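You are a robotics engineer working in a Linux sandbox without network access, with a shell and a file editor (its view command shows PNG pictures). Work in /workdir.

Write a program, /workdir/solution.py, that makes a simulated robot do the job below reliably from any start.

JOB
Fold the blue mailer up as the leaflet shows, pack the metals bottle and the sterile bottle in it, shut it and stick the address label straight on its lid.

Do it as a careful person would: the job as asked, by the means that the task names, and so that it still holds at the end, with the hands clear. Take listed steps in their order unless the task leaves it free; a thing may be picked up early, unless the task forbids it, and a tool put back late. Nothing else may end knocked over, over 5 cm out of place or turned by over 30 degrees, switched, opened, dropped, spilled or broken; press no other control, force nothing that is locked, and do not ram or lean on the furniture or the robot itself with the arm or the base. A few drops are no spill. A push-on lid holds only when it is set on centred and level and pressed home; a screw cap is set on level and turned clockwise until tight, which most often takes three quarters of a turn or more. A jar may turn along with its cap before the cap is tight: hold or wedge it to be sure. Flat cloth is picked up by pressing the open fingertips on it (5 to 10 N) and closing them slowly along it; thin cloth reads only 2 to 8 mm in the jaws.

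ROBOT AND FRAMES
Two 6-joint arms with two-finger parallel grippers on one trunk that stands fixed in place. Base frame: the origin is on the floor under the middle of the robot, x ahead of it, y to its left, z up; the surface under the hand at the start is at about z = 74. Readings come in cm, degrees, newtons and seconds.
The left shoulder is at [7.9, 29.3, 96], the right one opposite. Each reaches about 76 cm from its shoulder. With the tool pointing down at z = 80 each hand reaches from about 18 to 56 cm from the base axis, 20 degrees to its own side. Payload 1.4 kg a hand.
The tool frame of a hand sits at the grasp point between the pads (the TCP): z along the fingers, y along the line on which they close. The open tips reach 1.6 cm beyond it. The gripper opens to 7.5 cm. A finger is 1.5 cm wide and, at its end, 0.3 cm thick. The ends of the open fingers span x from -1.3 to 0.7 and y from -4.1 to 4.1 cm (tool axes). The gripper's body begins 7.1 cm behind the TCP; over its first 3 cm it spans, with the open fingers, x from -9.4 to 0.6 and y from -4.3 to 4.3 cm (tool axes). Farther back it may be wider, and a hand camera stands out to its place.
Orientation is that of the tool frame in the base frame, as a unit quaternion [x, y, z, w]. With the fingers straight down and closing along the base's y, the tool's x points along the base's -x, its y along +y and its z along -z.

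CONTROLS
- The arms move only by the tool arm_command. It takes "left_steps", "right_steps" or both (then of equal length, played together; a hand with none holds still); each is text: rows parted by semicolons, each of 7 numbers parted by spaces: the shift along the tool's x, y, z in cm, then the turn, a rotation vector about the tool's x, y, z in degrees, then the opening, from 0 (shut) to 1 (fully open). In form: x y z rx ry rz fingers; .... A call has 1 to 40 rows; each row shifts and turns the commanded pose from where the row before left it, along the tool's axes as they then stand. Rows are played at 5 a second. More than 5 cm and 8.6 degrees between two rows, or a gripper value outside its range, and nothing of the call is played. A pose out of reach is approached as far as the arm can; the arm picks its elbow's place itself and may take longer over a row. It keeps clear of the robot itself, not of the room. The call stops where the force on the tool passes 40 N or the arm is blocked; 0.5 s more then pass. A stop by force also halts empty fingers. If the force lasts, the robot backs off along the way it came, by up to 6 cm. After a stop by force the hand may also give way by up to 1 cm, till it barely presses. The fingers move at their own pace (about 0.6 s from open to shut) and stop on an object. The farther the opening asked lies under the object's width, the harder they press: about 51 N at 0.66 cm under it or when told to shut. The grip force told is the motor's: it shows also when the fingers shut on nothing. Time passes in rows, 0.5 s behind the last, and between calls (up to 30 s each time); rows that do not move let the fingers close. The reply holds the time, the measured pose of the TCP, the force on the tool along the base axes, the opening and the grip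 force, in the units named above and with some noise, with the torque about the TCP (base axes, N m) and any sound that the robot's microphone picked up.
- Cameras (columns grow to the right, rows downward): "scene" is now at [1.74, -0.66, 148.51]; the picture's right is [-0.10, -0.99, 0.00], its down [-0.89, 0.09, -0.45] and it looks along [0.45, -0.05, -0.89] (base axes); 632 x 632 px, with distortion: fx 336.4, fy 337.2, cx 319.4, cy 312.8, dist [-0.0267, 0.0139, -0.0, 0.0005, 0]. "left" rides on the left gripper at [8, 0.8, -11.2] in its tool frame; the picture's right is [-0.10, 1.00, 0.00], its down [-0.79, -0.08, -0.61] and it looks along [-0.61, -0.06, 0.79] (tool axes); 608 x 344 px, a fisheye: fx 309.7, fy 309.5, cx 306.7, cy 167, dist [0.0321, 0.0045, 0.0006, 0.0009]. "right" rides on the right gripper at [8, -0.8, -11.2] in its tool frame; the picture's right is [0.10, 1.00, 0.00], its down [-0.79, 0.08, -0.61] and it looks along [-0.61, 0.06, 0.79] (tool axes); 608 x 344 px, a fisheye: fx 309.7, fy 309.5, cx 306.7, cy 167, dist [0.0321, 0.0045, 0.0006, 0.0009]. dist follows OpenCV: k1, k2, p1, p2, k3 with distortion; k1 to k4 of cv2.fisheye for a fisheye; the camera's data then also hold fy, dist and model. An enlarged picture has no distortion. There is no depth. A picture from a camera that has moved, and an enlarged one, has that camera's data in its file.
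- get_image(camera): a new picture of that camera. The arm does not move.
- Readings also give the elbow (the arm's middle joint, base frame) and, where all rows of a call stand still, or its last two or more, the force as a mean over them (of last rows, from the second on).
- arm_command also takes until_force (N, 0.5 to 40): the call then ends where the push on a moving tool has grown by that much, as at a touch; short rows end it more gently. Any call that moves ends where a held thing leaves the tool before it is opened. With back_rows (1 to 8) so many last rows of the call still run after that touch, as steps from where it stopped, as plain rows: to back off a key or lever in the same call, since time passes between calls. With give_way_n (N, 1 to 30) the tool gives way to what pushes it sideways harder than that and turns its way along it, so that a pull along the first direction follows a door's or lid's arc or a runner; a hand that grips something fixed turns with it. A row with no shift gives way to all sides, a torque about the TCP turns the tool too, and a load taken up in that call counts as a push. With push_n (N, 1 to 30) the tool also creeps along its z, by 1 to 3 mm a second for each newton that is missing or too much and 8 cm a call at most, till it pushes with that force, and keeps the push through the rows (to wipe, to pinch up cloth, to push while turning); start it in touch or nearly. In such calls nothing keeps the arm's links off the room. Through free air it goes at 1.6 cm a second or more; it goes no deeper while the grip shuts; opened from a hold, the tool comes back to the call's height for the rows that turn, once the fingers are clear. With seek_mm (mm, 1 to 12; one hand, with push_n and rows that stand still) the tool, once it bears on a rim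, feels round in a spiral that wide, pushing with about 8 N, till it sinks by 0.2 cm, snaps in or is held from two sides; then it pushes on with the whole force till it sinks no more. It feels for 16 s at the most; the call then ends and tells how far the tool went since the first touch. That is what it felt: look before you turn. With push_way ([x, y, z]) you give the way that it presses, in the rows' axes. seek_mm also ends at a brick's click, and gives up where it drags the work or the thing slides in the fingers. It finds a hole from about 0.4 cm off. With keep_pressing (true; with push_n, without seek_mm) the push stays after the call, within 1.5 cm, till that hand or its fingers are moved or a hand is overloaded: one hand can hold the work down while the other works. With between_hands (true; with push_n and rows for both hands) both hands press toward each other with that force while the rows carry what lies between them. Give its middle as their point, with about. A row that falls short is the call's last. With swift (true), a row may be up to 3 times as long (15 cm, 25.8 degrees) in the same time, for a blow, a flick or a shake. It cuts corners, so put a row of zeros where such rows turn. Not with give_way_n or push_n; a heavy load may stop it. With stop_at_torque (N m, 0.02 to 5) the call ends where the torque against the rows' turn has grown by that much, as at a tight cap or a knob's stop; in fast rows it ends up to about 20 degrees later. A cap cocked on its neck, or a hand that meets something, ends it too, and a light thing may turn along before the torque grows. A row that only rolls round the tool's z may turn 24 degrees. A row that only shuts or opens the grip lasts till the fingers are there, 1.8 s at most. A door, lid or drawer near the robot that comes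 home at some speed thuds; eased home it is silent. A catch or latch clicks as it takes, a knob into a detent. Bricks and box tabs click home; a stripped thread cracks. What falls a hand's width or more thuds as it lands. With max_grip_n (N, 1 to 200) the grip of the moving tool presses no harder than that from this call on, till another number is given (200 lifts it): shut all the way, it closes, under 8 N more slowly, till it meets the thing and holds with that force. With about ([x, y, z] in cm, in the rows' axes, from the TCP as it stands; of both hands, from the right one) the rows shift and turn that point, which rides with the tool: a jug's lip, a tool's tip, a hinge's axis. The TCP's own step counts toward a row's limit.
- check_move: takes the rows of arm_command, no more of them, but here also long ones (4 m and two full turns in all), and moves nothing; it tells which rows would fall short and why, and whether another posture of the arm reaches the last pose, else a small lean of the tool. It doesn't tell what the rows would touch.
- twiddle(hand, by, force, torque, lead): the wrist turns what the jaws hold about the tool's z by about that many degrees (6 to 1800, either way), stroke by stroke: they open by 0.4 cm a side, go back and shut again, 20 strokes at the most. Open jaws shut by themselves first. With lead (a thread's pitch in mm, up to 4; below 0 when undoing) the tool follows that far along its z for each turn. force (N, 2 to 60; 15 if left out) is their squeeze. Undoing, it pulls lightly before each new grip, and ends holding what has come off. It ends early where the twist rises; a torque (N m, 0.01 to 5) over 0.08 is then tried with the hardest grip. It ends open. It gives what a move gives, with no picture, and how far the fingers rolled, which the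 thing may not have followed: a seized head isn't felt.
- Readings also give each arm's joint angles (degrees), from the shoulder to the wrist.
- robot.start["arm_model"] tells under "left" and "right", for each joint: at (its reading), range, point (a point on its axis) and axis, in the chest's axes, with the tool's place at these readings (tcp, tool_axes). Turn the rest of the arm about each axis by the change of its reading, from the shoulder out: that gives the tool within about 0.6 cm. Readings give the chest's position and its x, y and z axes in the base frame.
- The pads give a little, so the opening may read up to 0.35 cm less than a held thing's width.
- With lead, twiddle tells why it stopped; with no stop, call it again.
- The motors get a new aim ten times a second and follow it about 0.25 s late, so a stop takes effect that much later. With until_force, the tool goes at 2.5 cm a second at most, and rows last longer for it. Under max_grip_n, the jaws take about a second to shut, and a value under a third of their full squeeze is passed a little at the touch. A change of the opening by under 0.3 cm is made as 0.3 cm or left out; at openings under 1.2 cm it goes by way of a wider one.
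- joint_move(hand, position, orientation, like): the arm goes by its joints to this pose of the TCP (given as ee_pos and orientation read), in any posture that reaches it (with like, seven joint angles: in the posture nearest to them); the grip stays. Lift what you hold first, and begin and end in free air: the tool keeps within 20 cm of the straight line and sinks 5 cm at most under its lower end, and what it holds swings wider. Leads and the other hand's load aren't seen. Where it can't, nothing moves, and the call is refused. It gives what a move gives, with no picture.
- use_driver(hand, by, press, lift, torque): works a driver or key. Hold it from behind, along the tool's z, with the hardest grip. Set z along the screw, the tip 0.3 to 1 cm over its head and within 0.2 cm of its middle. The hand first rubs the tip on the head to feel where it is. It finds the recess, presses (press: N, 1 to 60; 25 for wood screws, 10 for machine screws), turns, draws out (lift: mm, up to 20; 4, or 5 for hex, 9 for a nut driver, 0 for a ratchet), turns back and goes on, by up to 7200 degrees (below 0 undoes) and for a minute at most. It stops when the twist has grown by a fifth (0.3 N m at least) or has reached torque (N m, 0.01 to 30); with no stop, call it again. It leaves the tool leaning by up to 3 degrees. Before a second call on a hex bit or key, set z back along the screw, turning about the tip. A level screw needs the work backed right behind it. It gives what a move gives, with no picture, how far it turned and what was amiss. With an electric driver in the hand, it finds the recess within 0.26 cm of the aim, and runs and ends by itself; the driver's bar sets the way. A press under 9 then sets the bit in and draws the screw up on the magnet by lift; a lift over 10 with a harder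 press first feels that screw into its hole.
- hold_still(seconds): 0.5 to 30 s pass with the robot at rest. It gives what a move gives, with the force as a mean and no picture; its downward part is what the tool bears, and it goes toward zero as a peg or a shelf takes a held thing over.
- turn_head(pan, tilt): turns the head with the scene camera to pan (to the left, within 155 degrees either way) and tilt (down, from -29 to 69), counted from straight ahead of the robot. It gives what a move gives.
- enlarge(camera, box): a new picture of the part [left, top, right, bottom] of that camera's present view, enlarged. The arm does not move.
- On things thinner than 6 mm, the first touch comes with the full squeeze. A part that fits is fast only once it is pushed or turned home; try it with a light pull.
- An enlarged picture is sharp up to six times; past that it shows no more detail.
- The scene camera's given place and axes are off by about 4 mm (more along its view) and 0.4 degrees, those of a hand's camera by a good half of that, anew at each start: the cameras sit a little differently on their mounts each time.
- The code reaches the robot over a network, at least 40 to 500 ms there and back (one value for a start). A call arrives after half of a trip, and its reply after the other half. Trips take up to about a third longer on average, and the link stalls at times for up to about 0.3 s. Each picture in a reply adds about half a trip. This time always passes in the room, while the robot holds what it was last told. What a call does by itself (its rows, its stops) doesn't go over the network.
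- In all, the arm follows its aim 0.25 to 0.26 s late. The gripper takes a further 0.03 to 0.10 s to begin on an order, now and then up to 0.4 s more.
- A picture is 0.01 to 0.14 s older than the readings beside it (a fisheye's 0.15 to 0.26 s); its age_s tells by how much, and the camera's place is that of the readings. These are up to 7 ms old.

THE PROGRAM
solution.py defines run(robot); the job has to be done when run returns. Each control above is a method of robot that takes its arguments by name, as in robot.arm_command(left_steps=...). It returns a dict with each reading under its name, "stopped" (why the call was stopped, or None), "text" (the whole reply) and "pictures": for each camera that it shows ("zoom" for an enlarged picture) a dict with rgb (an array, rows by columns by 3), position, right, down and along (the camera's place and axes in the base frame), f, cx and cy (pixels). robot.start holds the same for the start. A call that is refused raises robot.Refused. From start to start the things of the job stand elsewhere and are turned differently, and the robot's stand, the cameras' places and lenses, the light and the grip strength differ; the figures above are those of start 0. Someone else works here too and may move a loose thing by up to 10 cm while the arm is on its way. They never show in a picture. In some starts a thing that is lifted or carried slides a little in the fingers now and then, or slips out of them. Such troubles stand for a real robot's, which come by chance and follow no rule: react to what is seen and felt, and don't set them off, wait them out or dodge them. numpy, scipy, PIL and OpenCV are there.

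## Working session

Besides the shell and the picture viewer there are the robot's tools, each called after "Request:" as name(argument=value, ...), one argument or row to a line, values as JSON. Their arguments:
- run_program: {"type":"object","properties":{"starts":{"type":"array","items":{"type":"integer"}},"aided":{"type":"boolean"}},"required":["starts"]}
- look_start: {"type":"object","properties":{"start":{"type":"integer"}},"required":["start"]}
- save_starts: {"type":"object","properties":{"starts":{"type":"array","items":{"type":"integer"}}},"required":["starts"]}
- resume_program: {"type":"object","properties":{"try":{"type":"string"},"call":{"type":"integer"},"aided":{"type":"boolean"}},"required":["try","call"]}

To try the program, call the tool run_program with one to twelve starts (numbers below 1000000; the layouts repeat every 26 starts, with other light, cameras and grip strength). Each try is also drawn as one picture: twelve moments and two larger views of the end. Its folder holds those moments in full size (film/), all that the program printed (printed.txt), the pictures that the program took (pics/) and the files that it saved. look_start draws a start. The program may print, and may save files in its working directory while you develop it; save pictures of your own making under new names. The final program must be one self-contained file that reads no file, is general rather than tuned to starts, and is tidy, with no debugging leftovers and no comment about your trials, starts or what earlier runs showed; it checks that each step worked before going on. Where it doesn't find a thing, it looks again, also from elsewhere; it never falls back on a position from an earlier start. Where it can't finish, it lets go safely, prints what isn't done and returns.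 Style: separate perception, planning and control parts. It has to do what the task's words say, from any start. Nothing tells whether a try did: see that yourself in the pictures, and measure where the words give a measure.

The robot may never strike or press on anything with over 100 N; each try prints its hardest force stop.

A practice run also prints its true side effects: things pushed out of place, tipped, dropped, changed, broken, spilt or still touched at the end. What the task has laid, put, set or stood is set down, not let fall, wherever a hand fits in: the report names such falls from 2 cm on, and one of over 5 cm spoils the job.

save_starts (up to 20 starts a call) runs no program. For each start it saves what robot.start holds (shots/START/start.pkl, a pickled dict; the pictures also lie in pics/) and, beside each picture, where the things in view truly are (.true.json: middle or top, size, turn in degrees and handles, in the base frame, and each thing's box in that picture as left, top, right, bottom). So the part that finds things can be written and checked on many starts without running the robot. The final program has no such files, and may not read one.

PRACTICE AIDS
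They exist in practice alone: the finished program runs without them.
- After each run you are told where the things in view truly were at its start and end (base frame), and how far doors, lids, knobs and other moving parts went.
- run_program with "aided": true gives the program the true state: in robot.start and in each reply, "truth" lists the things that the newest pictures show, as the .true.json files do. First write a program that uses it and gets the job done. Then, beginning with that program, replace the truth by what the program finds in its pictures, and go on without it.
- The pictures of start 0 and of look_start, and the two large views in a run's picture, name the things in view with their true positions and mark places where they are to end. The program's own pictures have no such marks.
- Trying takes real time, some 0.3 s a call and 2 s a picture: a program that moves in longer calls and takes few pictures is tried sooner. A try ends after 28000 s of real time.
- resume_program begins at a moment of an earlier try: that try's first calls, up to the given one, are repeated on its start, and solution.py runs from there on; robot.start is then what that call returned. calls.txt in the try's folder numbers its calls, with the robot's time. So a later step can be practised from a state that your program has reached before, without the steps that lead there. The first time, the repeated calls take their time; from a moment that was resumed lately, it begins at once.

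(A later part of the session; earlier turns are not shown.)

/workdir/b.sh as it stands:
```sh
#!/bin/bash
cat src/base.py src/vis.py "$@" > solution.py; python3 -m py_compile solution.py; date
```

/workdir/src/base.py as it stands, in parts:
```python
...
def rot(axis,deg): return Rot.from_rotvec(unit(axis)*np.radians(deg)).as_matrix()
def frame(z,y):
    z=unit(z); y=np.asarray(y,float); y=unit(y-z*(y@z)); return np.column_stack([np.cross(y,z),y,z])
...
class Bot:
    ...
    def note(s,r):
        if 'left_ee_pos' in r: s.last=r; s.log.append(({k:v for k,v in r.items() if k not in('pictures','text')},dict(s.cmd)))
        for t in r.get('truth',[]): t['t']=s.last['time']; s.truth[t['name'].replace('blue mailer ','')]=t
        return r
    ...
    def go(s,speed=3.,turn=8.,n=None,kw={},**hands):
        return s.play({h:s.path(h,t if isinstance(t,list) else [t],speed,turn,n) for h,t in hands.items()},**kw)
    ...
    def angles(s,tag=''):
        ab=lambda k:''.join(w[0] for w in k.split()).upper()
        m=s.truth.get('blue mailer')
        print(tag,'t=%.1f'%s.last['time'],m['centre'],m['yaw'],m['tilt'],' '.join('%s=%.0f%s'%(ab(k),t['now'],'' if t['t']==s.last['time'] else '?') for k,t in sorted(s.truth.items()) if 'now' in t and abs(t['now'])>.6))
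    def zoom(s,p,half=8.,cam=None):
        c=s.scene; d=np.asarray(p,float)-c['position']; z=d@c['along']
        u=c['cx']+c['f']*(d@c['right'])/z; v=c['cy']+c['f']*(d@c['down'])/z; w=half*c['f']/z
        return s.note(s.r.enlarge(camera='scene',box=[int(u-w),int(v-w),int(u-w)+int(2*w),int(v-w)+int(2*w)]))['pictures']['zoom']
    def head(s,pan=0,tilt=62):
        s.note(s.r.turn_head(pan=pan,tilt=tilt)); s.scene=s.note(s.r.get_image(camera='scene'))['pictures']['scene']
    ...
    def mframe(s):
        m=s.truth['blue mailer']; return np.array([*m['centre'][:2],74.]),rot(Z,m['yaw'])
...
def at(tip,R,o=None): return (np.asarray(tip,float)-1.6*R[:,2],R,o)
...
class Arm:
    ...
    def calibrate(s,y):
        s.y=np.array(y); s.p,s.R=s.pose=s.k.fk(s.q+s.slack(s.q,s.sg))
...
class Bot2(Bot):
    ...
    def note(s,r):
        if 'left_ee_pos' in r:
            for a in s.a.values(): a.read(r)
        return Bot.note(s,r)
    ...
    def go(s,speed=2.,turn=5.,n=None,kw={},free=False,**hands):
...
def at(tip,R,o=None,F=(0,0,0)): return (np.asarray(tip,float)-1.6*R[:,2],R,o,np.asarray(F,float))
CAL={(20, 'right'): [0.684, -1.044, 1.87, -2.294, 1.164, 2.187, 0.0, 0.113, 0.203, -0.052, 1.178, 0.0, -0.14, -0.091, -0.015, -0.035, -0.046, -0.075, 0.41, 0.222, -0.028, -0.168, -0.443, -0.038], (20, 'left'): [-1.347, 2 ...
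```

```bash
cd /workdir && cat src/vis.py && cat exp/e7.py && cat t5.py && cat sheet.py
```

```text
from scipy.optimize import least_squares
from scipy.ndimage import map_coordinates
class Cam:
    def __init__(s,d):
        s.rgb=d['rgb']; s.p=np.array(d['position'],float)
        s.R=Rot.from_matrix(np.column_stack([d['right'],d['down'],d['along']])).as_matrix()
        s.f=d['f']; s.fy=d.get('fy',d['f']); s.c=np.array([d['cx'],d['cy']]); s.dist=d.get('dist'); s.model=d.get('model')
    def project(s,P,pose=None):
        p,R=pose or (s.p,s.R); d=(np.asarray(P,float)-p)@R; z=d[...,2:]; xy=d[...,:2]
        if s.model=='fisheye':
            r=np.linalg.norm(xy,axis=-1,keepdims=True)+1e-9; t=np.arctan2(r,z); k=s.dist
            n=xy/r*t*(1+k[0]*t**2+k[1]*t**4+k[2]*t**6+k[3]*t**8)
        else:
            n=xy/np.maximum(z,1e-3)
            if s.model:
                k=s.dist; r2=np.minimum((n**2).sum(-1,keepdims=True),4); x,y=n[...,:1],n[...,1:]
                n=n*(1+k[0]*r2+k[1]*r2**2+k[4]*r2**3)+np.concatenate([2*k[2]*x*y+k[3]*(r2+2*x*x),k[2]*(r2+2*y*y)+2*k[3]*x*y],-1)
        return n*[s.f,s.fy]+s.c
half=[(1.1,-10.3),(9.4,-10.3),(9.4,-10.15),(11.8,-10.05),(14.3,-8.6),(14.3,-5.9),(13.9,-5.45),(14.65,-5.4),(14.65,-5.1),(19.97,-4.8),(19.97,4.8),(14.65,5.1),(14.65,5.4),(13.9,5.45),(14.3,5.9),(14.3,8.6),(11.8,10.05),(9.4,10.15),(8.8,10.4),(10,10.85),(11.5,12.4),(12.95,14.9),(12.95,18.7),(8.8,20.2),(8.8,20.7),(8.35,20.7),(8.35,22.9),(8.15,23.8),(7.7,24.5),(7.0,24.95),(6.1,25.1)]
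OUTLINE=np.array(half+[(-u,v) for u,v in half[::-1]]+[(-.75,-9.5),(0,-9.2),(.75,-9.5)])
def samples(poly,step=.5,minlen=1.):
    P=[];N=[]
    for a,b in zip(poly,np.roll(poly,-1,0)):
        l=np.linalg.norm(b-a)
        if l<minlen: continue
        k=max(1,int(l/step)); t=(b-a)/l
        for i in range(k): P.append(a+(b-a)*(i+.5)/k); N.append([t[1],-t[0]])
    return np.c_[P,np.full(len(P),.1)],np.c_[N,np.zeros(len(N))]
def blueness(rgb,blur=1.):
    f=cv2.GaussianBlur(rgb.astype(np.float32),(0,0),blur); return (f[...,2]-f[...,0])/(f[...,2]+f[...,0]+12)
def edge_hits(cam,img,lum,P,N,pose,reach):
    a=cam.project(P,pose); n=cam.project(P+.05*N,pose)-a
    t=cam.project(P+.05*np.cross(Z,N),pose)-a; t/=np.linalg.norm(t,axis=1,keepdims=True); m=np.c_[t[:,1],-t[:,0]]; m*=np.sign((m*n).sum(1))[:,None]
    k=np.arange(-reach-3,reach+3.01,.5); xy=a[:,None]+m[:,None]*k[None,:,None]
    v=map_coordinates(img,[xy[...,1],xy[...,0]],order=1,cval=np.nan); L=map_coordinates(lum,[xy[...,1],xy[...,0]],order=1,cval=np.nan)
    g=np.nan_to_num(v[:,4:-8]-v[:,8:-4]); i=g.argmax(1); r=np.arange(len(a)); i=np.clip(i,1,g.shape[1]-2)
    den=g[r,i-1]-2*g[r,i]+g[r,i+1]; sub=np.clip(np.where(den<-1e-6,.5*(g[r,i-1]-g[r,i+1])/np.minimum(den,-1e-6),0),-1,1)
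    ok=(g[r,i]>.08)&(L[r,i+12]>L[r,i]*1.0)&(v[r,i]>.22)
    return a+m*(k[i+6]+sub*.5)[:,None],m,ok
MASS=[(1,1.4),(2,1.0),(3,.45),(4,.4),(5,.7)]
def gravity(k,q):
    p,R,P,A,T=k.chain(q); C=[(P[1]+P[2])/2,(P[2]+P[3])/2,P[4],P[5],p+R@np.array([-4,0,-9.])]
    g=np.zeros(6)
    for (i,m),c in zip(MASS,C): g[:i+1]+=np.cross((c-P[:i+1])/100,-Z*9.81*m).dot(np.eye(3)).__mul__(A[:i+1]).sum(1)
    return g
G0=np.array([0,11.,5.4,.5,0,0])
PRIOR=np.r_[np.zeros(6),0,.1,.15,.4,.4,0,-.15,-.08,-.03,-.05,-.03,-.08,np.zeros(6)]
SIGMA=np.r_[1,1.5,2.5,3,2,2.5,1e-3,.05,.08,.4,.4,1e-3,[.05]*6,[.2]*3,[.25]*3]
def true_q(y,q,g,sg): return q+y[:6]+y[6:12]*(g-G0)+y[12:18]*sg
def cam_pose(k,y,q,g,sg,mount):
    p,R=k.fk(true_q(y,q,g,sg)); return p+R@(mount[0]+y[18:21]),R@Rot.from_rotvec(np.radians(y[21:24])).as_matrix()@mount[1]
def run(robot):
    b=Bot2(robot); b.head(0,62)
    for h in b.a: b.a[h].calibrate(CAL[20,h])
    c,M=b.mframe(); W=lambda u,v,w:c+M@np.array([u,v,w]); U,V=M[:,0],M[:,1]; L=lambda p:M.T@(p-c)
    RL=frame(-Z+0.5*U,-U); R=frame(-Z-.1*U,-U)
    b.go(left=at(W(-8,0,12),RL,0),right=at(W(21,0,12),R,0),free=True)
    b.go(left=at(W(-5,0,1),RL,0),right=at(W(21,0,1),R,0),free=True)
    b.go(left=[at(W(-5,0,.1),RL,0),at(W(-5,0,.1),RL,0,-18*Z)],speed=.3)
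    A=lambda:[b.truth.get('right '+k,{}).get('now') for k in('outer wall','inner wall')]
    for th,ph,f,sp in [(6,0,6,.25),(0,0,6,.1),(0,0,3,.1),(-8,0,6,.1),(-8,0,3,.25),(-15,0,6,.25),(-15,0,3,.1),(6,0,3,.1),(-8,10,5,.15),(-8,-10,5,.15),(6,10,5,.15),(6,-10,5,.15)]:
        R=rot(U,ph)@rot(V,th)@frame(-Z,-U)
        T=lambda u,w,fu=0,fz=0: at(W(u,0,w),R,0,fu*U+fz*Z)
        b.go(right=T(21.2,1),free=True)
        b.go(right=[T(21,0),T(21,0,0,-1.5)],speed=.3)
        b.go(right=[T(20.2,0,-1.5,-1.5),T(20.1,0,-f,-1.5)],speed=.2); s='%d %d f%d sp%.2f %s %s %s'%(th,ph,f,sp,L(b.a['right'].tip)[[0,2]],b.force('right'),A())
        if th in(6,-15) and not ph and f==6: b.note(robot.enlarge(camera='right',box=[250,90,350,160]))
        for w in (.3,1.2):
            b.go(right=T(20.1,w,-f),speed=sp); s+=' | %s %s'%(L(b.a['right'].tip)[[0,2]],A())
        print(s); b.go(right=T(21.2,1.5))
exec(open('t3.py').read().split("if __name__")[0])
res=pickle.load(open('calres.pkl','rb')); CAL={}
for s in (20,13):
  st=pickle.load(open(f'shots/{s}/start.pkl','rb')); c,M=mtrue(s); P0,N0=samples(OUTLINE); P=P0@M.T+c; N=N0@M.T; acc=[]
  for hand in('right','left'):
    k=Kin(st,hand); V=[]
    for (h,pic,r,sg),d in zip([a for a in pickle.load(open(f'runs/014_start{s}/cal.pkl','rb')) if a[0]==hand],res[s,hand]):
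        cam=Cam(pic); tcp=np.array(r[h+'_ee_pos']); Rt=Rot.from_quat(r[h+'_orientation']).as_matrix(); q=k.ik(tcp,Rt,joints(r,h))[0]; x=d[1]
        Q=Rot.from_rotvec(np.radians(x[3:])).as_matrix()
        V.append(dict(cam=cam,q=q,g=gravity(k,q),sg=sg,mount=(Rt.T@(cam.p-tcp),Rt.T@cam.R),img=blueness(cam.rgb),lum=cam.rgb.astype('f').mean(2),pose=(tcp+x[:3]+Q@(cam.p-tcp),Q@cam.R)))
    y=PRIOR.copy()
    for it in range(3):
        for v in V: v['e']=edge_hits(v['cam'],v['img'],v['lum'],P,N,v['pose'],4)
        def f(y):
            out=[]
            for v in V:
                hit,m,ok=v['e']; v['pose']=cam_pose(k,y,v['q'],v['g'],v['sg'],v['mount']); out.append(((v['cam'].project(P[ok],v['pose'])-hit[ok])*m[ok]).sum(1)/3)
            return np.r_[np.concatenate(out),(y-PRIOR)/SIGMA]
        t=time.time(); o=least_squares(f,y,loss='soft_l1',f_scale=1,x_scale=SIGMA); y=o.x; f(y)
    print(s,hand,'px %.2f'%(3*np.sqrt(np.mean(o.fun[:-24]**2))),'%.1fs'%(time.time()-t),y[:6],y[6:12],y[12:18],y[18:]); CAL[s,hand]=y
    print('   ',np.sqrt(np.mean([(k.fk(true_q(y,v['q'],v['g'],v['sg']))[0]-k.fk(v['q'])[0]-d[1][:3])**2 for v,d in zip(V,res[s,hand])],0)))
print({k:v.round(3).tolist() for k,v in CAL.items()},file=open('cal.txt','w'))
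import sys,glob,cv2,numpy as np
# sheet.py [run|-] pattern cols width [from to]
run=sys.argv[1]
run=sorted(glob.glob('runs/*'))[-1] if run=='-' else sorted(glob.glob(f'runs/{run}*'))[0]
pat=sys.argv[2]; cols=int(sys.argv[3]); w=int(sys.argv[4])
fs=[f for f in sorted(glob.glob(run+'/pics/*.png')) if any(p in f.split('/')[-1] for p in pat.split(','))] if pat!='film' else sorted(glob.glob(run+'/film/*.png'))
if len(sys.argv)>5: fs=fs[int(sys.argv[5]):(int(sys.argv[6]) if len(sys.argv)>6 else None)]
ims=[]
for f in fs:
    im=cv2.imread(f); im=cv2.resize(im,(w,int(im.shape[0]*w/im.shape[1])),interpolation=cv2.INTER_AREA)
    im=(255*(im/255.)**0.7).astype(np.uint8)
    cv2.putText(im,f.split('/')[-1][:-4],(3,16),0,0.5,(0,255,255),1); ims.append(im)
rows=[]
for i in range(0,len(ims),cols):
    r=ims[i:i+cols]; h=max(x.shape[0] for x in r)
    r=[np.pad(x,((0,h-x.shape[0]),(0,0),(0,0))) for x in r]+[np.zeros((h,w,3),np.uint8)]*(cols-len(r)); rows.append(np.hstack(r))
cv2.imwrite('v/s.png',np.vstack(rows)); print(run,len(fs))
```

```bash
cd /workdir && cat t3.py && ls shots/20 shots/20/pics && python3 -c "
import json
for t in json.load(open('shots/20/pics/000_scene.true.json')).get('things',[]) if isinstance(json.load(open('shots/20/pics/000_scene.true.json')),dict) else json.load(open('shots/20/pics/000_scene.true.json')): print(t)
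"; cat lay.py; ls v
```

```text
exec(open('src/base.py').read()); exec(open('src/vis.py').read())
import json,glob
def mtrue(s):
    T={}
    for f in glob.glob(f'shots/{s}/pics/*.true.json'):
        for t in json.load(open(f))['things']: T[t['name'][12:]]=t
    loc={'':(0,0),'back wall':(0,7.82),'front wall':(0,-7.74),'lid':(0,15.5),'tuck flap':(0,22.86)}
    for n,g in(('left',-1),('right',1)):
        for k,(u,v) in {'back ear':(11.63,7.65),'front ear':(11.63,-7.64),'inner wall':(17.51,0),'outer wall':(12.08,0),'wall top':(14.83,0),'lid wing':(10.6,15.68)}.items(): loc[n+' '+k]=(g*u,v)
    ks=[k for k in loc if k in T and k and T[k]['name'].startswith('blue')]
    A=np.array([loc[k] for k in ks]); B=np.array([T[k]['centre'][:2] for k in ks]); a=(A-A.mean(0))@[1,1j]; b=(B-B.mean(0))@[1,1j]
    yaw=np.degrees(np.angle((b*a.conj()).sum())); M=rot(Z,yaw); return np.r_[B.mean(0)-M[:2,:2]@A.mean(0),74],M
if __name__=='__main__':
  res={}
  for s in (20,13):
    c,M=mtrue(s); P,N=samples(OUTLINE); P=P@M.T+c; N=N@M.T; ims=[]
    for h,pic,r,sg in pickle.load(open(f'runs/014_start{s}/cal.pkl','rb')):
        cam=Cam(pic); img=blueness(cam.rgb); lum=cam.rgb.astype('f').mean(2); tcp=np.array(r[h+'_ee_pos']); x=np.zeros(6)
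        def pose(x):
            Q=Rot.from_rotvec(np.radians(x[3:])).as_matrix(); return tcp+x[:3]+Q@(cam.p-tcp),Q@cam.R
        for reach in (22,14,8,4,3):
            hit,m,ok=edge_hits(cam,img,lum,P,N,pose(x),reach)
            o=least_squares(lambda x:np.r_[((cam.project(P[ok],pose(x))-hit[ok])*m[ok]).sum(1),x[:3]*.5,x[3:]*.1],x,loss='cauchy',f_scale=max(.7,reach/5)); x=o.x
        Rt=Rot.from_quat(r[h+'_orientation']).as_matrix()
        print(s,h[0],ok.sum(),'%.2f'%np.median(np.abs(o.fun)),joints(r,h).round(0),x[:3],x[3:].round(1),'tool',(Rt.T@x[3:]).round(1))
        res.setdefault((s,h),[]).append((joints(r,h),x,ok.sum(),sg,o.jac))
        im=cam.rgb[:,:,::-1].copy()
        for a,k in zip(cam.project(P,pose(x)),ok): cv2.circle(im,tuple(a.astype(int).tolist()),1,(0,255,0) if k else (0,0,255),-1)
        ims.append(cv2.resize(im,(304,172)))
    cv2.imwrite(f'v/a{s}.png',np.vstack([np.hstack(ims[i:i+6]) for i in (0,6,12)]))
  pickle.dump(res,open('calres.pkl','wb'))
shots/20:
pics
start.pkl

shots/20/pics:
000_left.json
000_left.png
000_left.true.json
000_right.json
000_right.png
000_right.true.json
000_scene.json
000_scene.png
000_scene.true.json
{'name': 'blue mailer', 'centre': [37.1, 5.7, 74.1], 'size': [19.1, 10.6, 0.2], 'yaw': -92.0, 'tilt': 0, 'foot_top_z': [74.0, 74.2], 'box': [258, 330, 319, 363]}
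{'name': 'metals bottle', 'centre': [34.9, 36.2, 75.7], 'size': [3.4, 7.1, 3.4], 'yaw': 122.0, 'tilt': 0, 'foot_top_z': [74.0, 77.4], 'box': [180, 345, 200, 370]}
{'name': 'blue mailer inside', 'top': [37.5, 5.6, 74.2], 'size': [15.2, 8.0], 'yaw': -92.0}
{'name': 'sterile bottle', 'centre': [55.1, 32.0, 75.7], 'size': [3.4, 7.1, 3.4], 'yaw': -4.0, 'tilt': 0, 'foot_top_z': [74.0, 77.4], 'box': [202, 297, 216, 310]}
{'name': 'address label', 'centre': [40.3, -43.4, 81.5], 'size': [5.6, 8.0, 0.0], 'yaw': -75.0, 'tilt': 0, 'foot_top_z': [81.5, 81.6], 'box': [424, 305, 453, 327]}
{'name': 'blue mailer left inner wall', 'centre': [37.8, 23.2, 74.1], 'handles': [[37.8, 24.8, 74.1]], 'moves': 'turns', 'axis': [1.0, -0.04, 0.0], 'pivot': [37.7, 20.7, 74.1], 'now': 0.0, 'shut_open': [90.0, 0.0], 'box': [225, 334, 244, 362]}
{'name': 'blue mailer left wall top', 'centre': [37.7, 20.5, 74.1], 'moves': 'turns', 'axis': [1.0, -0.04, 0.0], 'pivot': [37.7, 20.2, 74.1], 'now': 0.0, 'shut_open': [90.0, 0.0], 'box': [241, 334, 245, 362]}
{'name': 'blue mailer right front ear', 'centre': [29.1, -5.7, 74.1], 'handles': [[29.4, -7.5, 74.1]], 'moves': 'turns', 'axis': [-1.0, 0.04, 0.0], 'pivot': [28.9, -3.4, 74.1], 'now': -0.0, 'shut_open': [90.0, 0.0], 'box': [318, 359, 334, 374]}
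{'name': 'blue mailer left front ear', 'centre': [29.9, 17.6, 74.1], 'handles': [[30.4, 19.4, 74.1]], 'moves': 'turns', 'axis': [1.0, -0.04, 0.0], 'pivot': [29.6, 15.3, 74.1], 'now': -0.0, 'shut_open': [90.0, 0.0], 'box': [242, 362, 259, 377]}
{'name': 'blue mailer left outer wall', 'centre': [37.6, 17.8, 74.1], 'moves': 'turns', 'axis': [1.0, -0.04, 0.0], 'pivot': [37.5, 15.2, 74.1], 'now': 0.0, 'shut_open': [90.0, 0.0], 'box': [242, 332, 261, 363]}
{'name': 'blue mailer right outer wall', 'centre': [36.7, -6.4, 74.1], 'moves': 'turns', 'axis': [-1.0, 0.04, 0.0], 'pivot': [36.8, -3.9, 74.1], 'now': 0.0, 'shut_open': [90.0, 0.0], 'box': [318, 328, 334, 359]}
{'name': 'blue mailer right wall top', 'centre': [36.6, -9.2, 74.1], 'moves': 'turns', 'axis': [-1.0, 0.04, 0.0], 'pivot': [36.6, -8.9, 74.1], 'now': 0.0, 'shut_open': [90.0, 0.0], 'box': [332, 329, 336, 358]}
{'name': 'blue mailer right inner wall', 'centre': [36.5, -11.8, 74.1], 'handles': [[36.4, -13.5, 74.1]], 'moves': 'turns', 'axis': [-1.0, 0.04, 0.0], 'pivot': [36.6, -9.4, 74.1], 'now': 0.0, 'shut_open': [90.0, 0.0], 'box': [332, 329, 350, 358]}
{'name': 'blue mailer left back ear', 'centre': [45.2, 17.0, 74.1], 'handles': [[44.9, 18.8, 74.1]], 'moves': 'turns', 'axis': [1.0, -0.04, 0.0], 'pivot': [45.3, 14.7, 74.1], 'now': 0.0, 'shut_open': [90.0, 0.0], 'box': [247, 320, 262, 332]}
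{'name': 'blue mailer front wall', 'centre': [29.4, 5.9, 74.1], 'moves': 'turns', 'axis': [0.04, 1.0, 0.0], 'pivot': [31.8, 5.9, 74.1], 'now': 0.0, 'shut_open': [90.0, 0.0], 'box': [258, 359, 319, 378]}
{'name': 'blue mailer right back ear', 'centre': [44.3, -6.2, 74.1], 'handles': [[43.9, -8.0, 74.1]], 'moves': 'turns', 'axis': [-1.0, 0.04, 0.0], 'pivot': [44.6, -4.0, 74.1], 'now': 0.0, 'shut_open': [90.0, 0.0], 'box': [319, 318, 330, 329]}
import json,glob,pickle,numpy as np
for s in range(26):
    T={}
    for f in glob.glob(f'shots/{s}/pics/*.true.json'):
        for t in json.load(open(f))['things']: T[t['name']]=t
    d=pickle.load(open(f'shots/{s}/start.pkl','rb'))
    o=f'{s:2d} '
    for n in ['blue mailer','metals bottle','sterile bottle','address label']:
        t=T.get(n)
        o+= f"| {t['centre']} {t['yaw']:.0f} {t['size'] if n=='blue mailer' or s<3 else ''}" if t else '| -'
    print(o, d['head pan, tilt'], set(k for k in T if not k.startswith('blue mailer'))-{'metals bottle','sterile bottle','address label'} or '')
a.png
a13.png
a20.png
b.png
m0.png
m1.png
m2.png
s.png
```

View /workdir/start0/pics/000_scene.png

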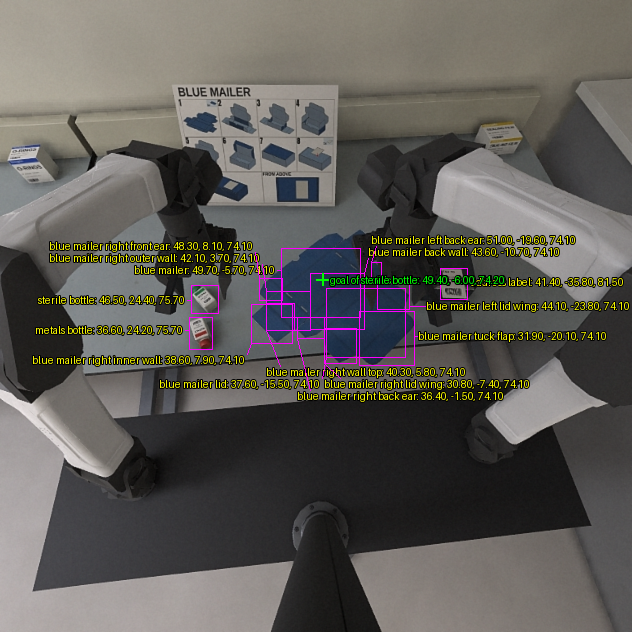

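```bash
cd /workdir && ls runs/003_start0/pics runs/004_start19/pics; python3 lay.py
```

```text
runs/003_start0/pics:
000_left.json
000_left.png
000_right.json
000_right.png
000_scene.json
000_scene.png
001_zoom.json
001_zoom.png
002_zoom.json
002_zoom.png
003_zoom.json
003_zoom.png
004_zoom.json
004_zoom.png
005_zoom.json
005_zoom.png
006_zoom.json
006_zoom.png
007_zoom.json
007_zoom.png
008_zoom.json
008_zoom.png

runs/004_start19/pics:
000_left.json
000_left.png
000_right.json
000_right.png
000_scene.json
000_scene.png
028_scene.json
028_scene.png
 0 | [49.7, -5.7, 74.1] 129 [19.1, 10.6, 0.2]| [36.6, 24.2, 75.7] 110 [3.4, 7.1, 3.4]| [46.5, 24.4, 75.7] -51 [3.4, 7.1, 3.4]| [41.4, -35.8, 81.5] -98 [5.6, 8.0, 0.0] [-5.9, 63.0] 
 1 | [45.6, -7.4, 74.1] -111 [19.1, 10.6, 0.2]| [53.3, 21.8, 75.7] -35 [3.4, 7.1, 3.4]| [62.7, 16.3, 75.7] -4 [3.4, 7.1, 3.4]| [58.2, -35.3, 81.5] -103 [5.6, 8.0, 0.0] [1.6, 46.4] 
 2 | [39.0, -13.9, 74.1] -94 [19.1, 10.6, 0.2]| [41.4, 19.5, 75.7] -75 [3.4, 7.1, 3.4]| [54.9, 20.7, 75.7] -139 [3.4, 7.1, 3.4]| [55.4, -36.9, 81.5] -125 [5.6, 8.0, 0.0] [-8.7, 58.5] 
 3 | [46.2, -5.0, 74.1] 95 [19.1, 10.6, 0.2]| [33.2, 21.1, 75.7] -41 | [43.4, 32.2, 75.7] 148 | [32.9, -32.7, 81.5] -109  [-2.4, 62.5] {'label feeder'}
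 4 | [49.1, -1.5, 74.1] -63 [19.1, 10.6, 0.2]| [40.4, 31.6, 75.7] -50 | [60.6, 31.9, 75.7] -68 | [36.5, -35.7, 81.5] -75  [-3.9, 59.1] {'label feeder'}
 5 | [44.2, -9.9, 74.1] 21 [19.1, 10.6, 0.2]| [63.3, 6.9, 75.7] 6 | [50.4, 18.4, 75.7] 141 | [41.7, -38.7, 81.5] -121  [-7.3, 62.8] {'label feeder'}
 6 | [39.0, 12.2, 74.1] -99 [19.1, 10.6, 0.2]| [44.2, 32.5, 75.9] -60 | [55.3, 30.4, 75.7] -34 | [45.3, -30.7, 81.5] -58  [-7.0, 54.8] 
 7 | [38.0, 18.2, 74.1] -117 [19.1, 10.6, 0.2]| [38.1, 41.3, 75.7] 1 | [58.5, 34.8, 75.7] -59 | [61.0, -19.4, 81.5] -125  [9.9, 59.4] 
 8 | [42.3, -6.0, 74.1] -69 [19.1, 10.6, 0.2]| [66.5, 29.2, 75.7] -113 | [61.8, 19.5, 75.7] -172 | [49.8, -34.0, 81.5] -73  [-7.7, 58.9] 
 9 | [49.9, -2.5, 74.1] 109 [19.1, 10.6, 0.2]| [53.2, 35.5, 75.7] 3 | [48.8, 25.1, 75.7] -111 | [48.9, -29.6, 81.5] -120  [0.8, 66.4] 
10 | [45.6, 2.5, 74.1] -151 [19.1, 10.6, 0.2]| [55.8, 28.7, 75.7] 78 | [41.6, 26.9, 75.7] -163 | [57.6, -40.4, 81.5] -97  [-3.3, 55.3] 
11 | [49.0, 23.0, 74.1] -150 [19.1, 10.6, 0.2]| [44.3, 42.3, 75.7] -173 | [62.5, 44.5, 75.7] 169 | [52.5, -17.0, 81.5] -126  [12.5, 54.5] 
12 | [33.8, -8.6, 74.1] -50 [19.1, 10.6, 0.2]| [47.0, 21.2, 75.7] -152 | [37.1, 40.9, 75.7] 29 | [38.4, -35.5, 81.5] -71  [0.8, 64.9] 
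13 | [38.0, -8.0, 74.1] -113 [19.1, 10.6, 0.2]| [52.8, 17.8, 75.7] 162 | [41.1, 19.8, 75.7] 123 | [41.7, -36.9, 81.5] -80  [-13.5, 61.2] {'label feeder'}
14 | [41.8, -8.9, 74.1] -119 [19.1, 10.6, 0.2]| [45.3, 20.7, 75.7] 153 | [31.6, 18.5, 75.7] -93 | [38.8, -32.6, 81.5] -119  [0.4, 53.0] {'label feeder'}
15 | [38.2, 12.6, 74.1] -179 [19.1, 10.6, 0.2]| [36.5, 38.9, 75.7] 75 | [27.1, 31.6, 75.7] -173 | [51.7, -21.2, 81.5] -101  [10.0, 61.9] 
16 | [37.0, 10.7, 74.1] -104 [19.1, 10.6, 0.2]| [41.9, 41.1, 75.7] 14 | [57.3, 33.1, 75.7] 84 | [54.8, -23.9, 81.5] -58  [11.5, 59.4] 
17 | [35.8, -3.4, 74.1] -99 [19.1, 10.6, 0.2]| [50.4, 17.6, 75.7] -4 | [26.7, 30.0, 75.7] -86 | [35.3, -45.5, 81.5] -128  [-13.5, 66.2] 
18 | [45.5, 16.4, 74.1] 164 [19.1, 10.6, 0.2]| [37.2, 39.9, 75.7] -112 | [47.7, 41.7, 75.7] -139 | [57.0, -27.8, 81.5] -70  [5.3, 58.3] 
19 | [36.7, 1.2, 74.1] -90 [19.1, 10.6, 0.2]| [43.4, 26.0, 75.7] -17 | [49.5, 14.9, 75.8] -167 | [53.0, -33.1, 81.5] -94  [0.7, 65.3] 
20 | [37.1, 5.7, 74.1] -92 [19.1, 10.6, 0.2]| [34.9, 36.2, 75.7] 122 | [55.1, 32.0, 75.7] -4 | [40.3, -43.4, 81.5] -75  [-5.5, 58.2] 
21 | [44.4, -6.4, 74.1] -120 [19.1, 10.6, 0.2]| [52.7, 25.0, 75.7] 52 | [58.2, 11.1, 75.8] -153 | [59.7, -35.7, 81.5] -54  [-4.2, 58.9] 
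22 | [42.8, 7.7, 74.1] -20 [19.1, 10.6, 0.2]| [45.0, 44.8, 75.7] -160 | [55.1, 44.4, 75.7] 169 | [48.0, -22.9, 81.5] -72  [6.2, 67.1] {'label feeder'}
23 | [42.5, 2.5, 74.1] 126 [19.1, 10.6, 0.2]| [55.7, 30.7, 75.7] -27 | [55.0, 40.7, 75.7] 83 | [49.4, -34.5, 81.5] -73  [0.7, 59.9] 
24 | [50.1, 5.5, 74.1] -130 [19.1, 10.6, 0.2]| [49.1, 29.3, 75.7] 84 | [57.2, 40.4, 75.7] -76 | [63.7, -25.1, 81.5] -96  [5.9, 57.0] 
25 | [42.2, 1.9, 74.1] -36 [19.1, 10.6, 0.2]| [38.3, 40.2, 75.7] -14 | [50.0, 31.6, 75.7] 79 | [46.5, -23.9, 81.5] -123  [6.3, 63.6] {'label feeder'}
```

```bash
cd /workdir && python3 sheet.py 003 zoom 3 520
```

```text
runs/003_start0 8
```

View /workdir/v/s.png

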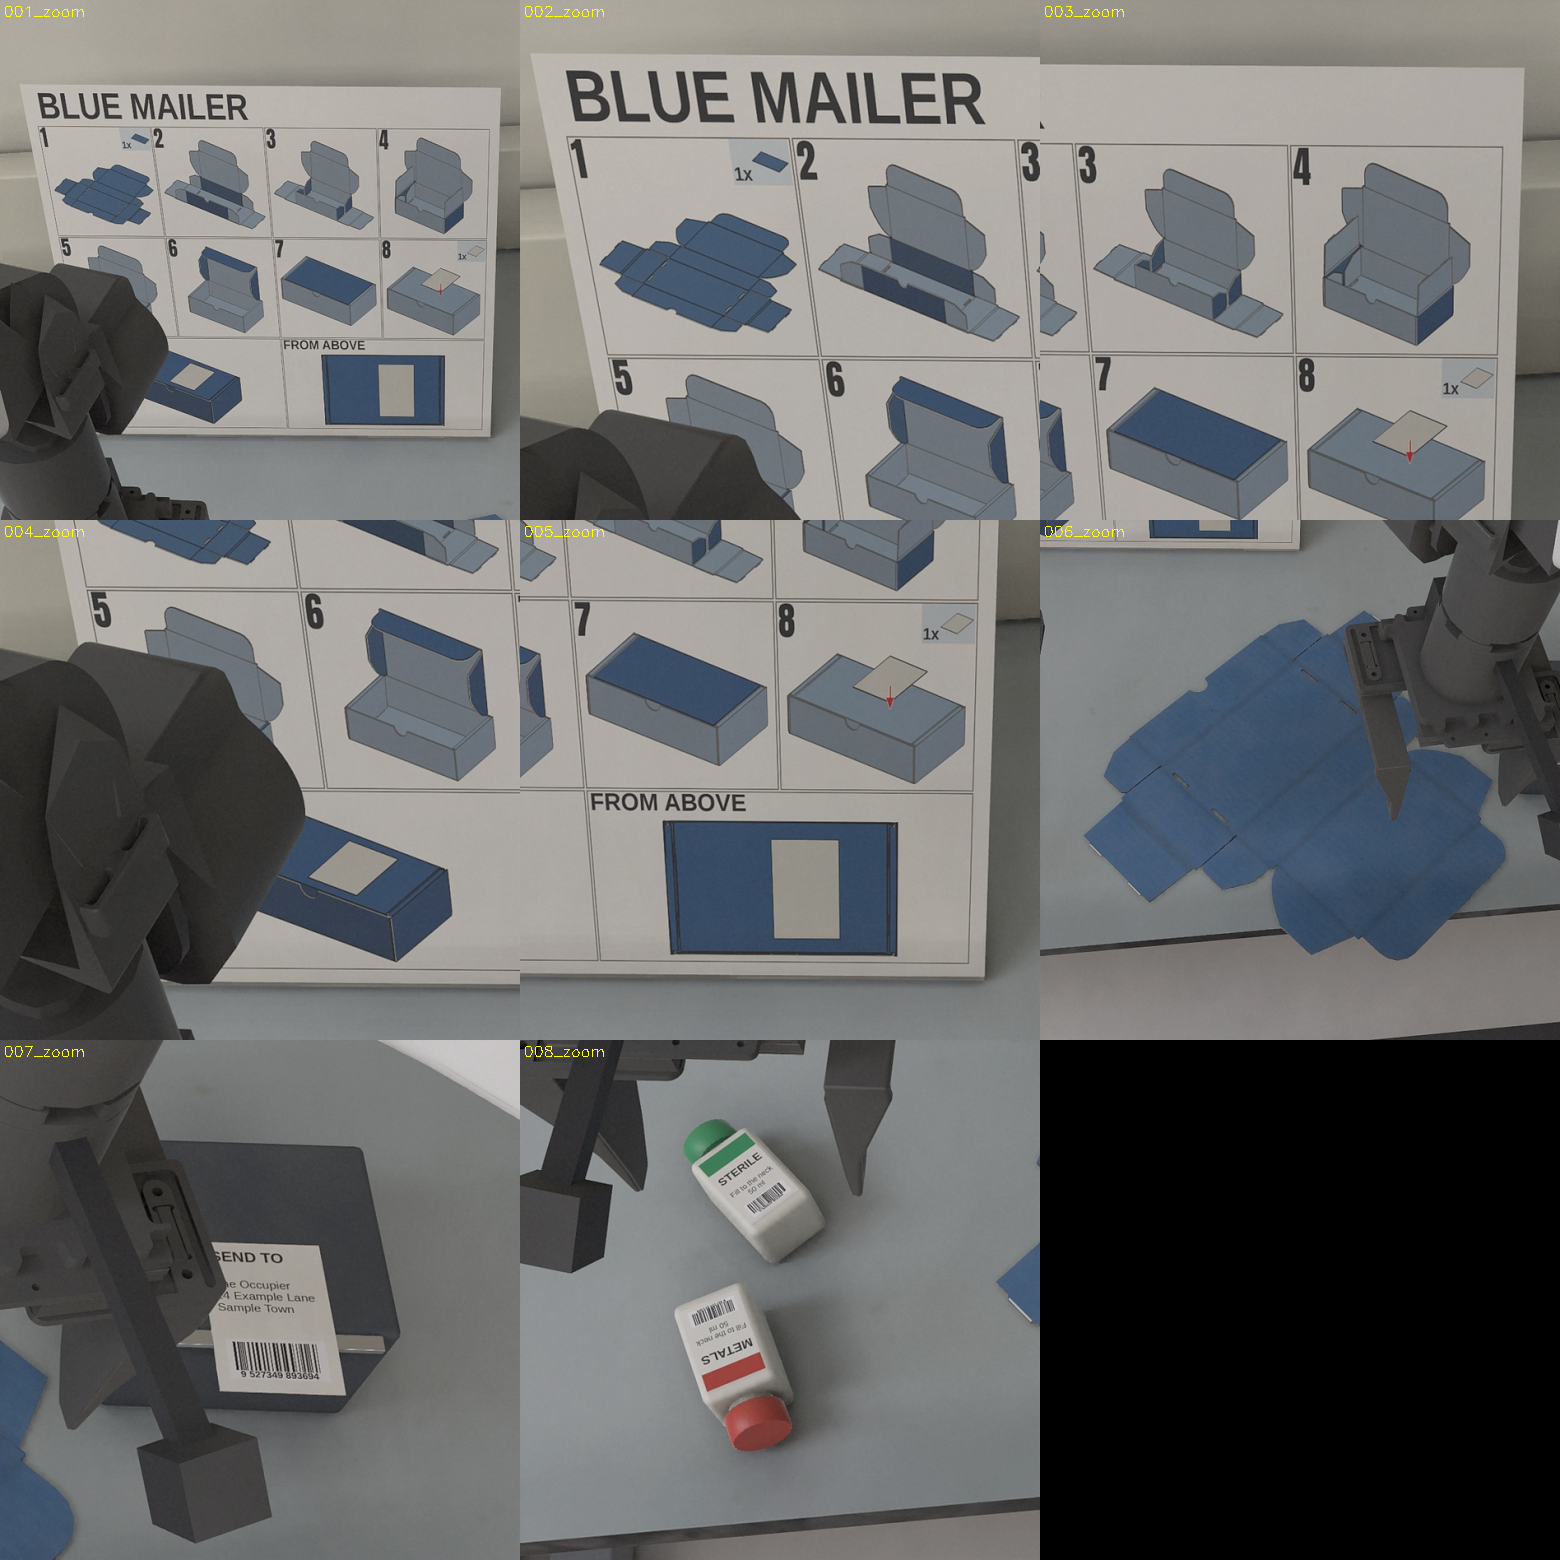

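```bash
cd /workdir && cat > exp/e8.py <<'E'
def run(robot):
    b=Bot2(robot); b.head(0,62)
    for h in b.a: b.a[h].calibrate(CAL[20,h])
    c,M=b.mframe(); W=lambda u,v,w:c+M@np.array([u,v,w]); U,V=M[:,0],M[:,1]; L=lambda p:M.T@(p-c)
    RL=frame(-Z+0.6*U,-U); R=frame(-Z-.1*U,-U)
    b.go(left=at(W(-8,0,12),RL,0),right=at(W(21,0,12),R,0),free=True)
    b.go(left=at(W(-7,0,1),RL,0),right=at(W(21,0,1),R,0),free=True)
    b.go(left=[at(W(-7,0,.1),RL,0),at(W(-7,0,.1),RL,0,-18*Z)],speed=.3)
    def A(*ks):
        b.zoom(W(5,0,0),18); return [b.truth.get(k,{}).get('now') for k in ks]
    S=('right outer wall','right wall top','right inner wall')
    for top in (20,45,70):
        R=rot(U,10)@rot(V,-4)@frame(-Z,-U)
        T=lambda u,w,fu=0,fz=0,R=R: at(W(u,0,w),R,0,fu*U+fz*Z)
        b.go(right=T(21.2,1),free=True)
        b.go(right=[T(21,0),T(21,0,0,-1.5)],speed=.3)
        b.go(right=[T(20.2,0,-1.5,-1.5),T(20.1,0,-4,-1.5)],speed=.2)
        b.go(right=T(20.1,.5,-4),speed=.12)
        b.go(right=[T(9.6+10.5*np.cos(a),10.5*np.sin(a),-3*np.cos(a),-3*np.sin(a),rot(V,np.degrees(a)*.5)@R) for a in np.radians(np.arange(5,top+1,5))],speed=.4)
        s='%d held %s'%(top,A(*S))
        p=L(b.a['right'].tip); b.go(right=[T(p[0]+4,p[2]+1),T(23,p[2]),T(23,1)]); s+=' free %s'%A(*S); b.note(robot.hold_still(seconds=10)); print(s,A(*S))
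    b.go(right=T(23,14))
    R=rot(V,10)@rot(U,-4)@frame(-Z,-V)
    T=lambda v,w,fv=0,fz=0,R=R: at(W(6,v,w),R,0,fv*V+fz*Z)
    b.go(right=T(-11.5,14),free=True)
    for top in (20,45,90):
        b.go(right=T(-11.5,1),free=True)
        b.go(right=[T(-11.3,0),T(-11.3,0,0,-1.5)],speed=.3)
        b.go(right=[T(-10.5,0,1.5,-1.5),T(-10.4,0,4,-1.5)],speed=.2)
        b.go(right=T(-10.4,.4,4),speed=.1)
        b.go(right=[T(-5.3-5.1*np.cos(a),5.1*np.sin(a)*(1-.15*a),4*np.cos(a),-3*np.sin(a)*np.cos(a),rot(U,np.degrees(a)*.2)@R) for a in np.radians(np.arange(5,top+1,5))],speed=.3)
        s='%d held %s'%(top,A('front wall'))
        p=L(b.a['right'].tip); b.go(right=[T(-12.5,p[2]),T(-12.5,1)]); s+=' free %s'%A('front wall'); b.note(robot.hold_still(seconds=10)); print(s,A('front wall'))
    b.angles()
E
./b.sh exp/e8.py
```

```text
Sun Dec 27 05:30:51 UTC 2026
```

Request:
run_program(
  starts=[20],
  aided=true,
)

```text
start 20: the program ran to its end; ended at 187 s after 68 calls; force stops 0; side effects: kit mailer is still touched; picture: runs/017_start20/film.png
truly, at the start (base frame, cm): blue mailer middle [37.1, 5.7, 74.1], turned -92.0 degrees; metals bottle middle [34.9, 36.2, 75.7], turned 122.0 degrees; blue mailer inside top [37.5, 5.6, 74.2], turned -92.0 degrees; sterile bottle middle [55.1, 32.0, 75.7], turned -4.0 degrees; address label middle [40.3, -43.4, 81.5], turned -75.0 degrees; blue mailer left inner wall middle [37.8, 23.2, 74.1], turned to 0.0 degrees (shut 90.0, open 0.0); blue mailer left wall top middle [37.7, 20.5, 74.1], turned to 0.0 degrees (shut 90.0, open 0.0); blue mailer right front ear middle [29.1, -5.7, 74.1], turned to -0.0 degrees (shut 90.0, open 0.0); blue mailer left front ear middle [29.9, 17.6, 74.1],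 turned to -0.0 degrees (shut 90.0, open 0.0); blue mailer left outer wall middle [37.6, 17.8, 74.1], turned to 0.0 degrees (shut 90.0, open 0.0); blue mailer right outer wall middle [36.7, -6.4, 74.1], turned to 0.0 degrees (shut 90.0, open 0.0); blue mailer right wall top middle [36.6, -9.2, 74.1], turned to 0.0 degrees (shut 90.0, open 0.0); blue mailer right inner wall middle [36.5, -11.8, 74.1], turned to 0.0 degrees (shut 90.0, open 0.0); blue mailer left back ear middle [45.2, 17.0, 74.1], turned to 0.0 degrees (shut 90.0, open 0.0); blue mailer front wall middle [29.4, 5.9, 74.1], turned to 0.0 degrees (shut 90.0, open 0.0); blue mailer right back ear middle [44.3, -6.2, 74.1], turned to 0.0 degrees (shut 90.0, open 0.0)
truly, at the end (base frame, cm): blue mailer middle [37.2, 5.7, 74.1], turned -91.0 degrees; metals bottle middle [34.9, 36.2, 75.7], turned 122.0 degrees; blue mailer inside top [37.6, 5.7, 74.2], turned -91.0 degrees; sterile bottle middle [55.1, 32.0, 75.7], turned -4.0 degrees; address label middle [40.3, -43.4, 81.5], turned -75.0 degrees; blue mailer left outer wall middle [37.5, 17.8, 74.1], turned to 0.1 degrees (shut 90.0, open 0.0); blue mailer left wall top middle [37.6, 20.5, 74.1], turned to -0.0 degrees (shut 90.0, open 0.0); blue mailer right front ear middle [29.3, -5.8, 74.1], turned to 0.0 degrees (shut 90.0, open 0.0); blue mailer front wall middle [29.4, 5.9, 74.1], turned to 0.6 degrees (shut 90.0, open 0.0); blue mailer left back ear middle [45.1, 17.1, 74.1], turned to 0.0 degrees (shut 90.0, open 0.0); blue mailer left front ear middle [29.8, 17.5, 74.1], turned to 0.0 degrees (shut 90.0, open 0.0); blue mailer left inner wall middle [37.6, 23.2, 74.1], turned to -0.0 degrees (shut 90.0, open 0.0); blue mailer back wall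 middle [45.0, 5.5, 74.1], turned to 0.0 degrees (shut 90.0, open 0.0); blue mailer right outer wall middle [36.9, -6.1, 75.2], turned to 27.0 degrees (shut 90.0, open 0.0); blue mailer right wall top middle [36.9, -8.6, 76.5], turned to 0.2 degrees (shut 90.0, open 0.0); blue mailer left lid wing middle [53.1, 15.9, 74.1], turned to 0.0 degrees (shut 90.0, open 0.0)
truly, parts that move: blue mailer left inner wall turns from 90 (shut) to 0 (open) degrees: 0 at the start, 0 to 0 on the way, -0 at the end; blue mailer left wall top turns from 90 (shut) to 0 (open) degrees: 0 at the start, 0 to 0 on the way, -0 at the end; blue mailer right front ear turns from 90 (shut) to 0 (open) degrees: -0 at the start, -0 to -0 on the way, 0 at the end; blue mailer left front ear turns from 90 (shut) to 0 (open) degrees: -0 at the start, -0 to -0 on the way, 0 at the end; blue mailer left outer wall turns from 90 (shut) to 0 (open) degrees: 0 at the start, 0 to 0.2 on the way, 0.1 at the end; blue mailer right outer wall turns from 90 (shut) to 0 (open) degrees: 0 at the start, 0 to 60.3 on the way, 27 at the end; blue mailer right wall top turns from 90 (shut) to 0 (open) degrees: 0 at the start, -0.6 to 12.6 on the way, 0.2 at the end; blue mailer right inner wall turns from 90 (shut) to 0 (open) degrees: 0 at the start, -0.4 to 11.8 on the way, 0.4 at the end
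20 held [9.8, 10.9, 10.3] free [0.9, -0.6, -0.4] [0.9, -0.6, -0.4]
45 held [35.1, 12.4, 11.6] free [10.8, -0.5, -0.3] [10.8, -0.5, -0.3]
70 held [60.3, 8.2, 7.5] free [27.2, 0.3, 0.4] [27.2, 0.3, 0.4]
20 held [1.0] free [1.0] [1.0]
45 held [0.3] free [0.3] [0.3]
90 held [0.6] free [0.6] [0.6]
 t=186.3 [37.2, 5.7, 74.1] -91.0 0 ROW=27
```

```bash
cd /workdir && python3 sheet.py - zoom 6 260 0 18
```

```text
runs/017_start20 18
```

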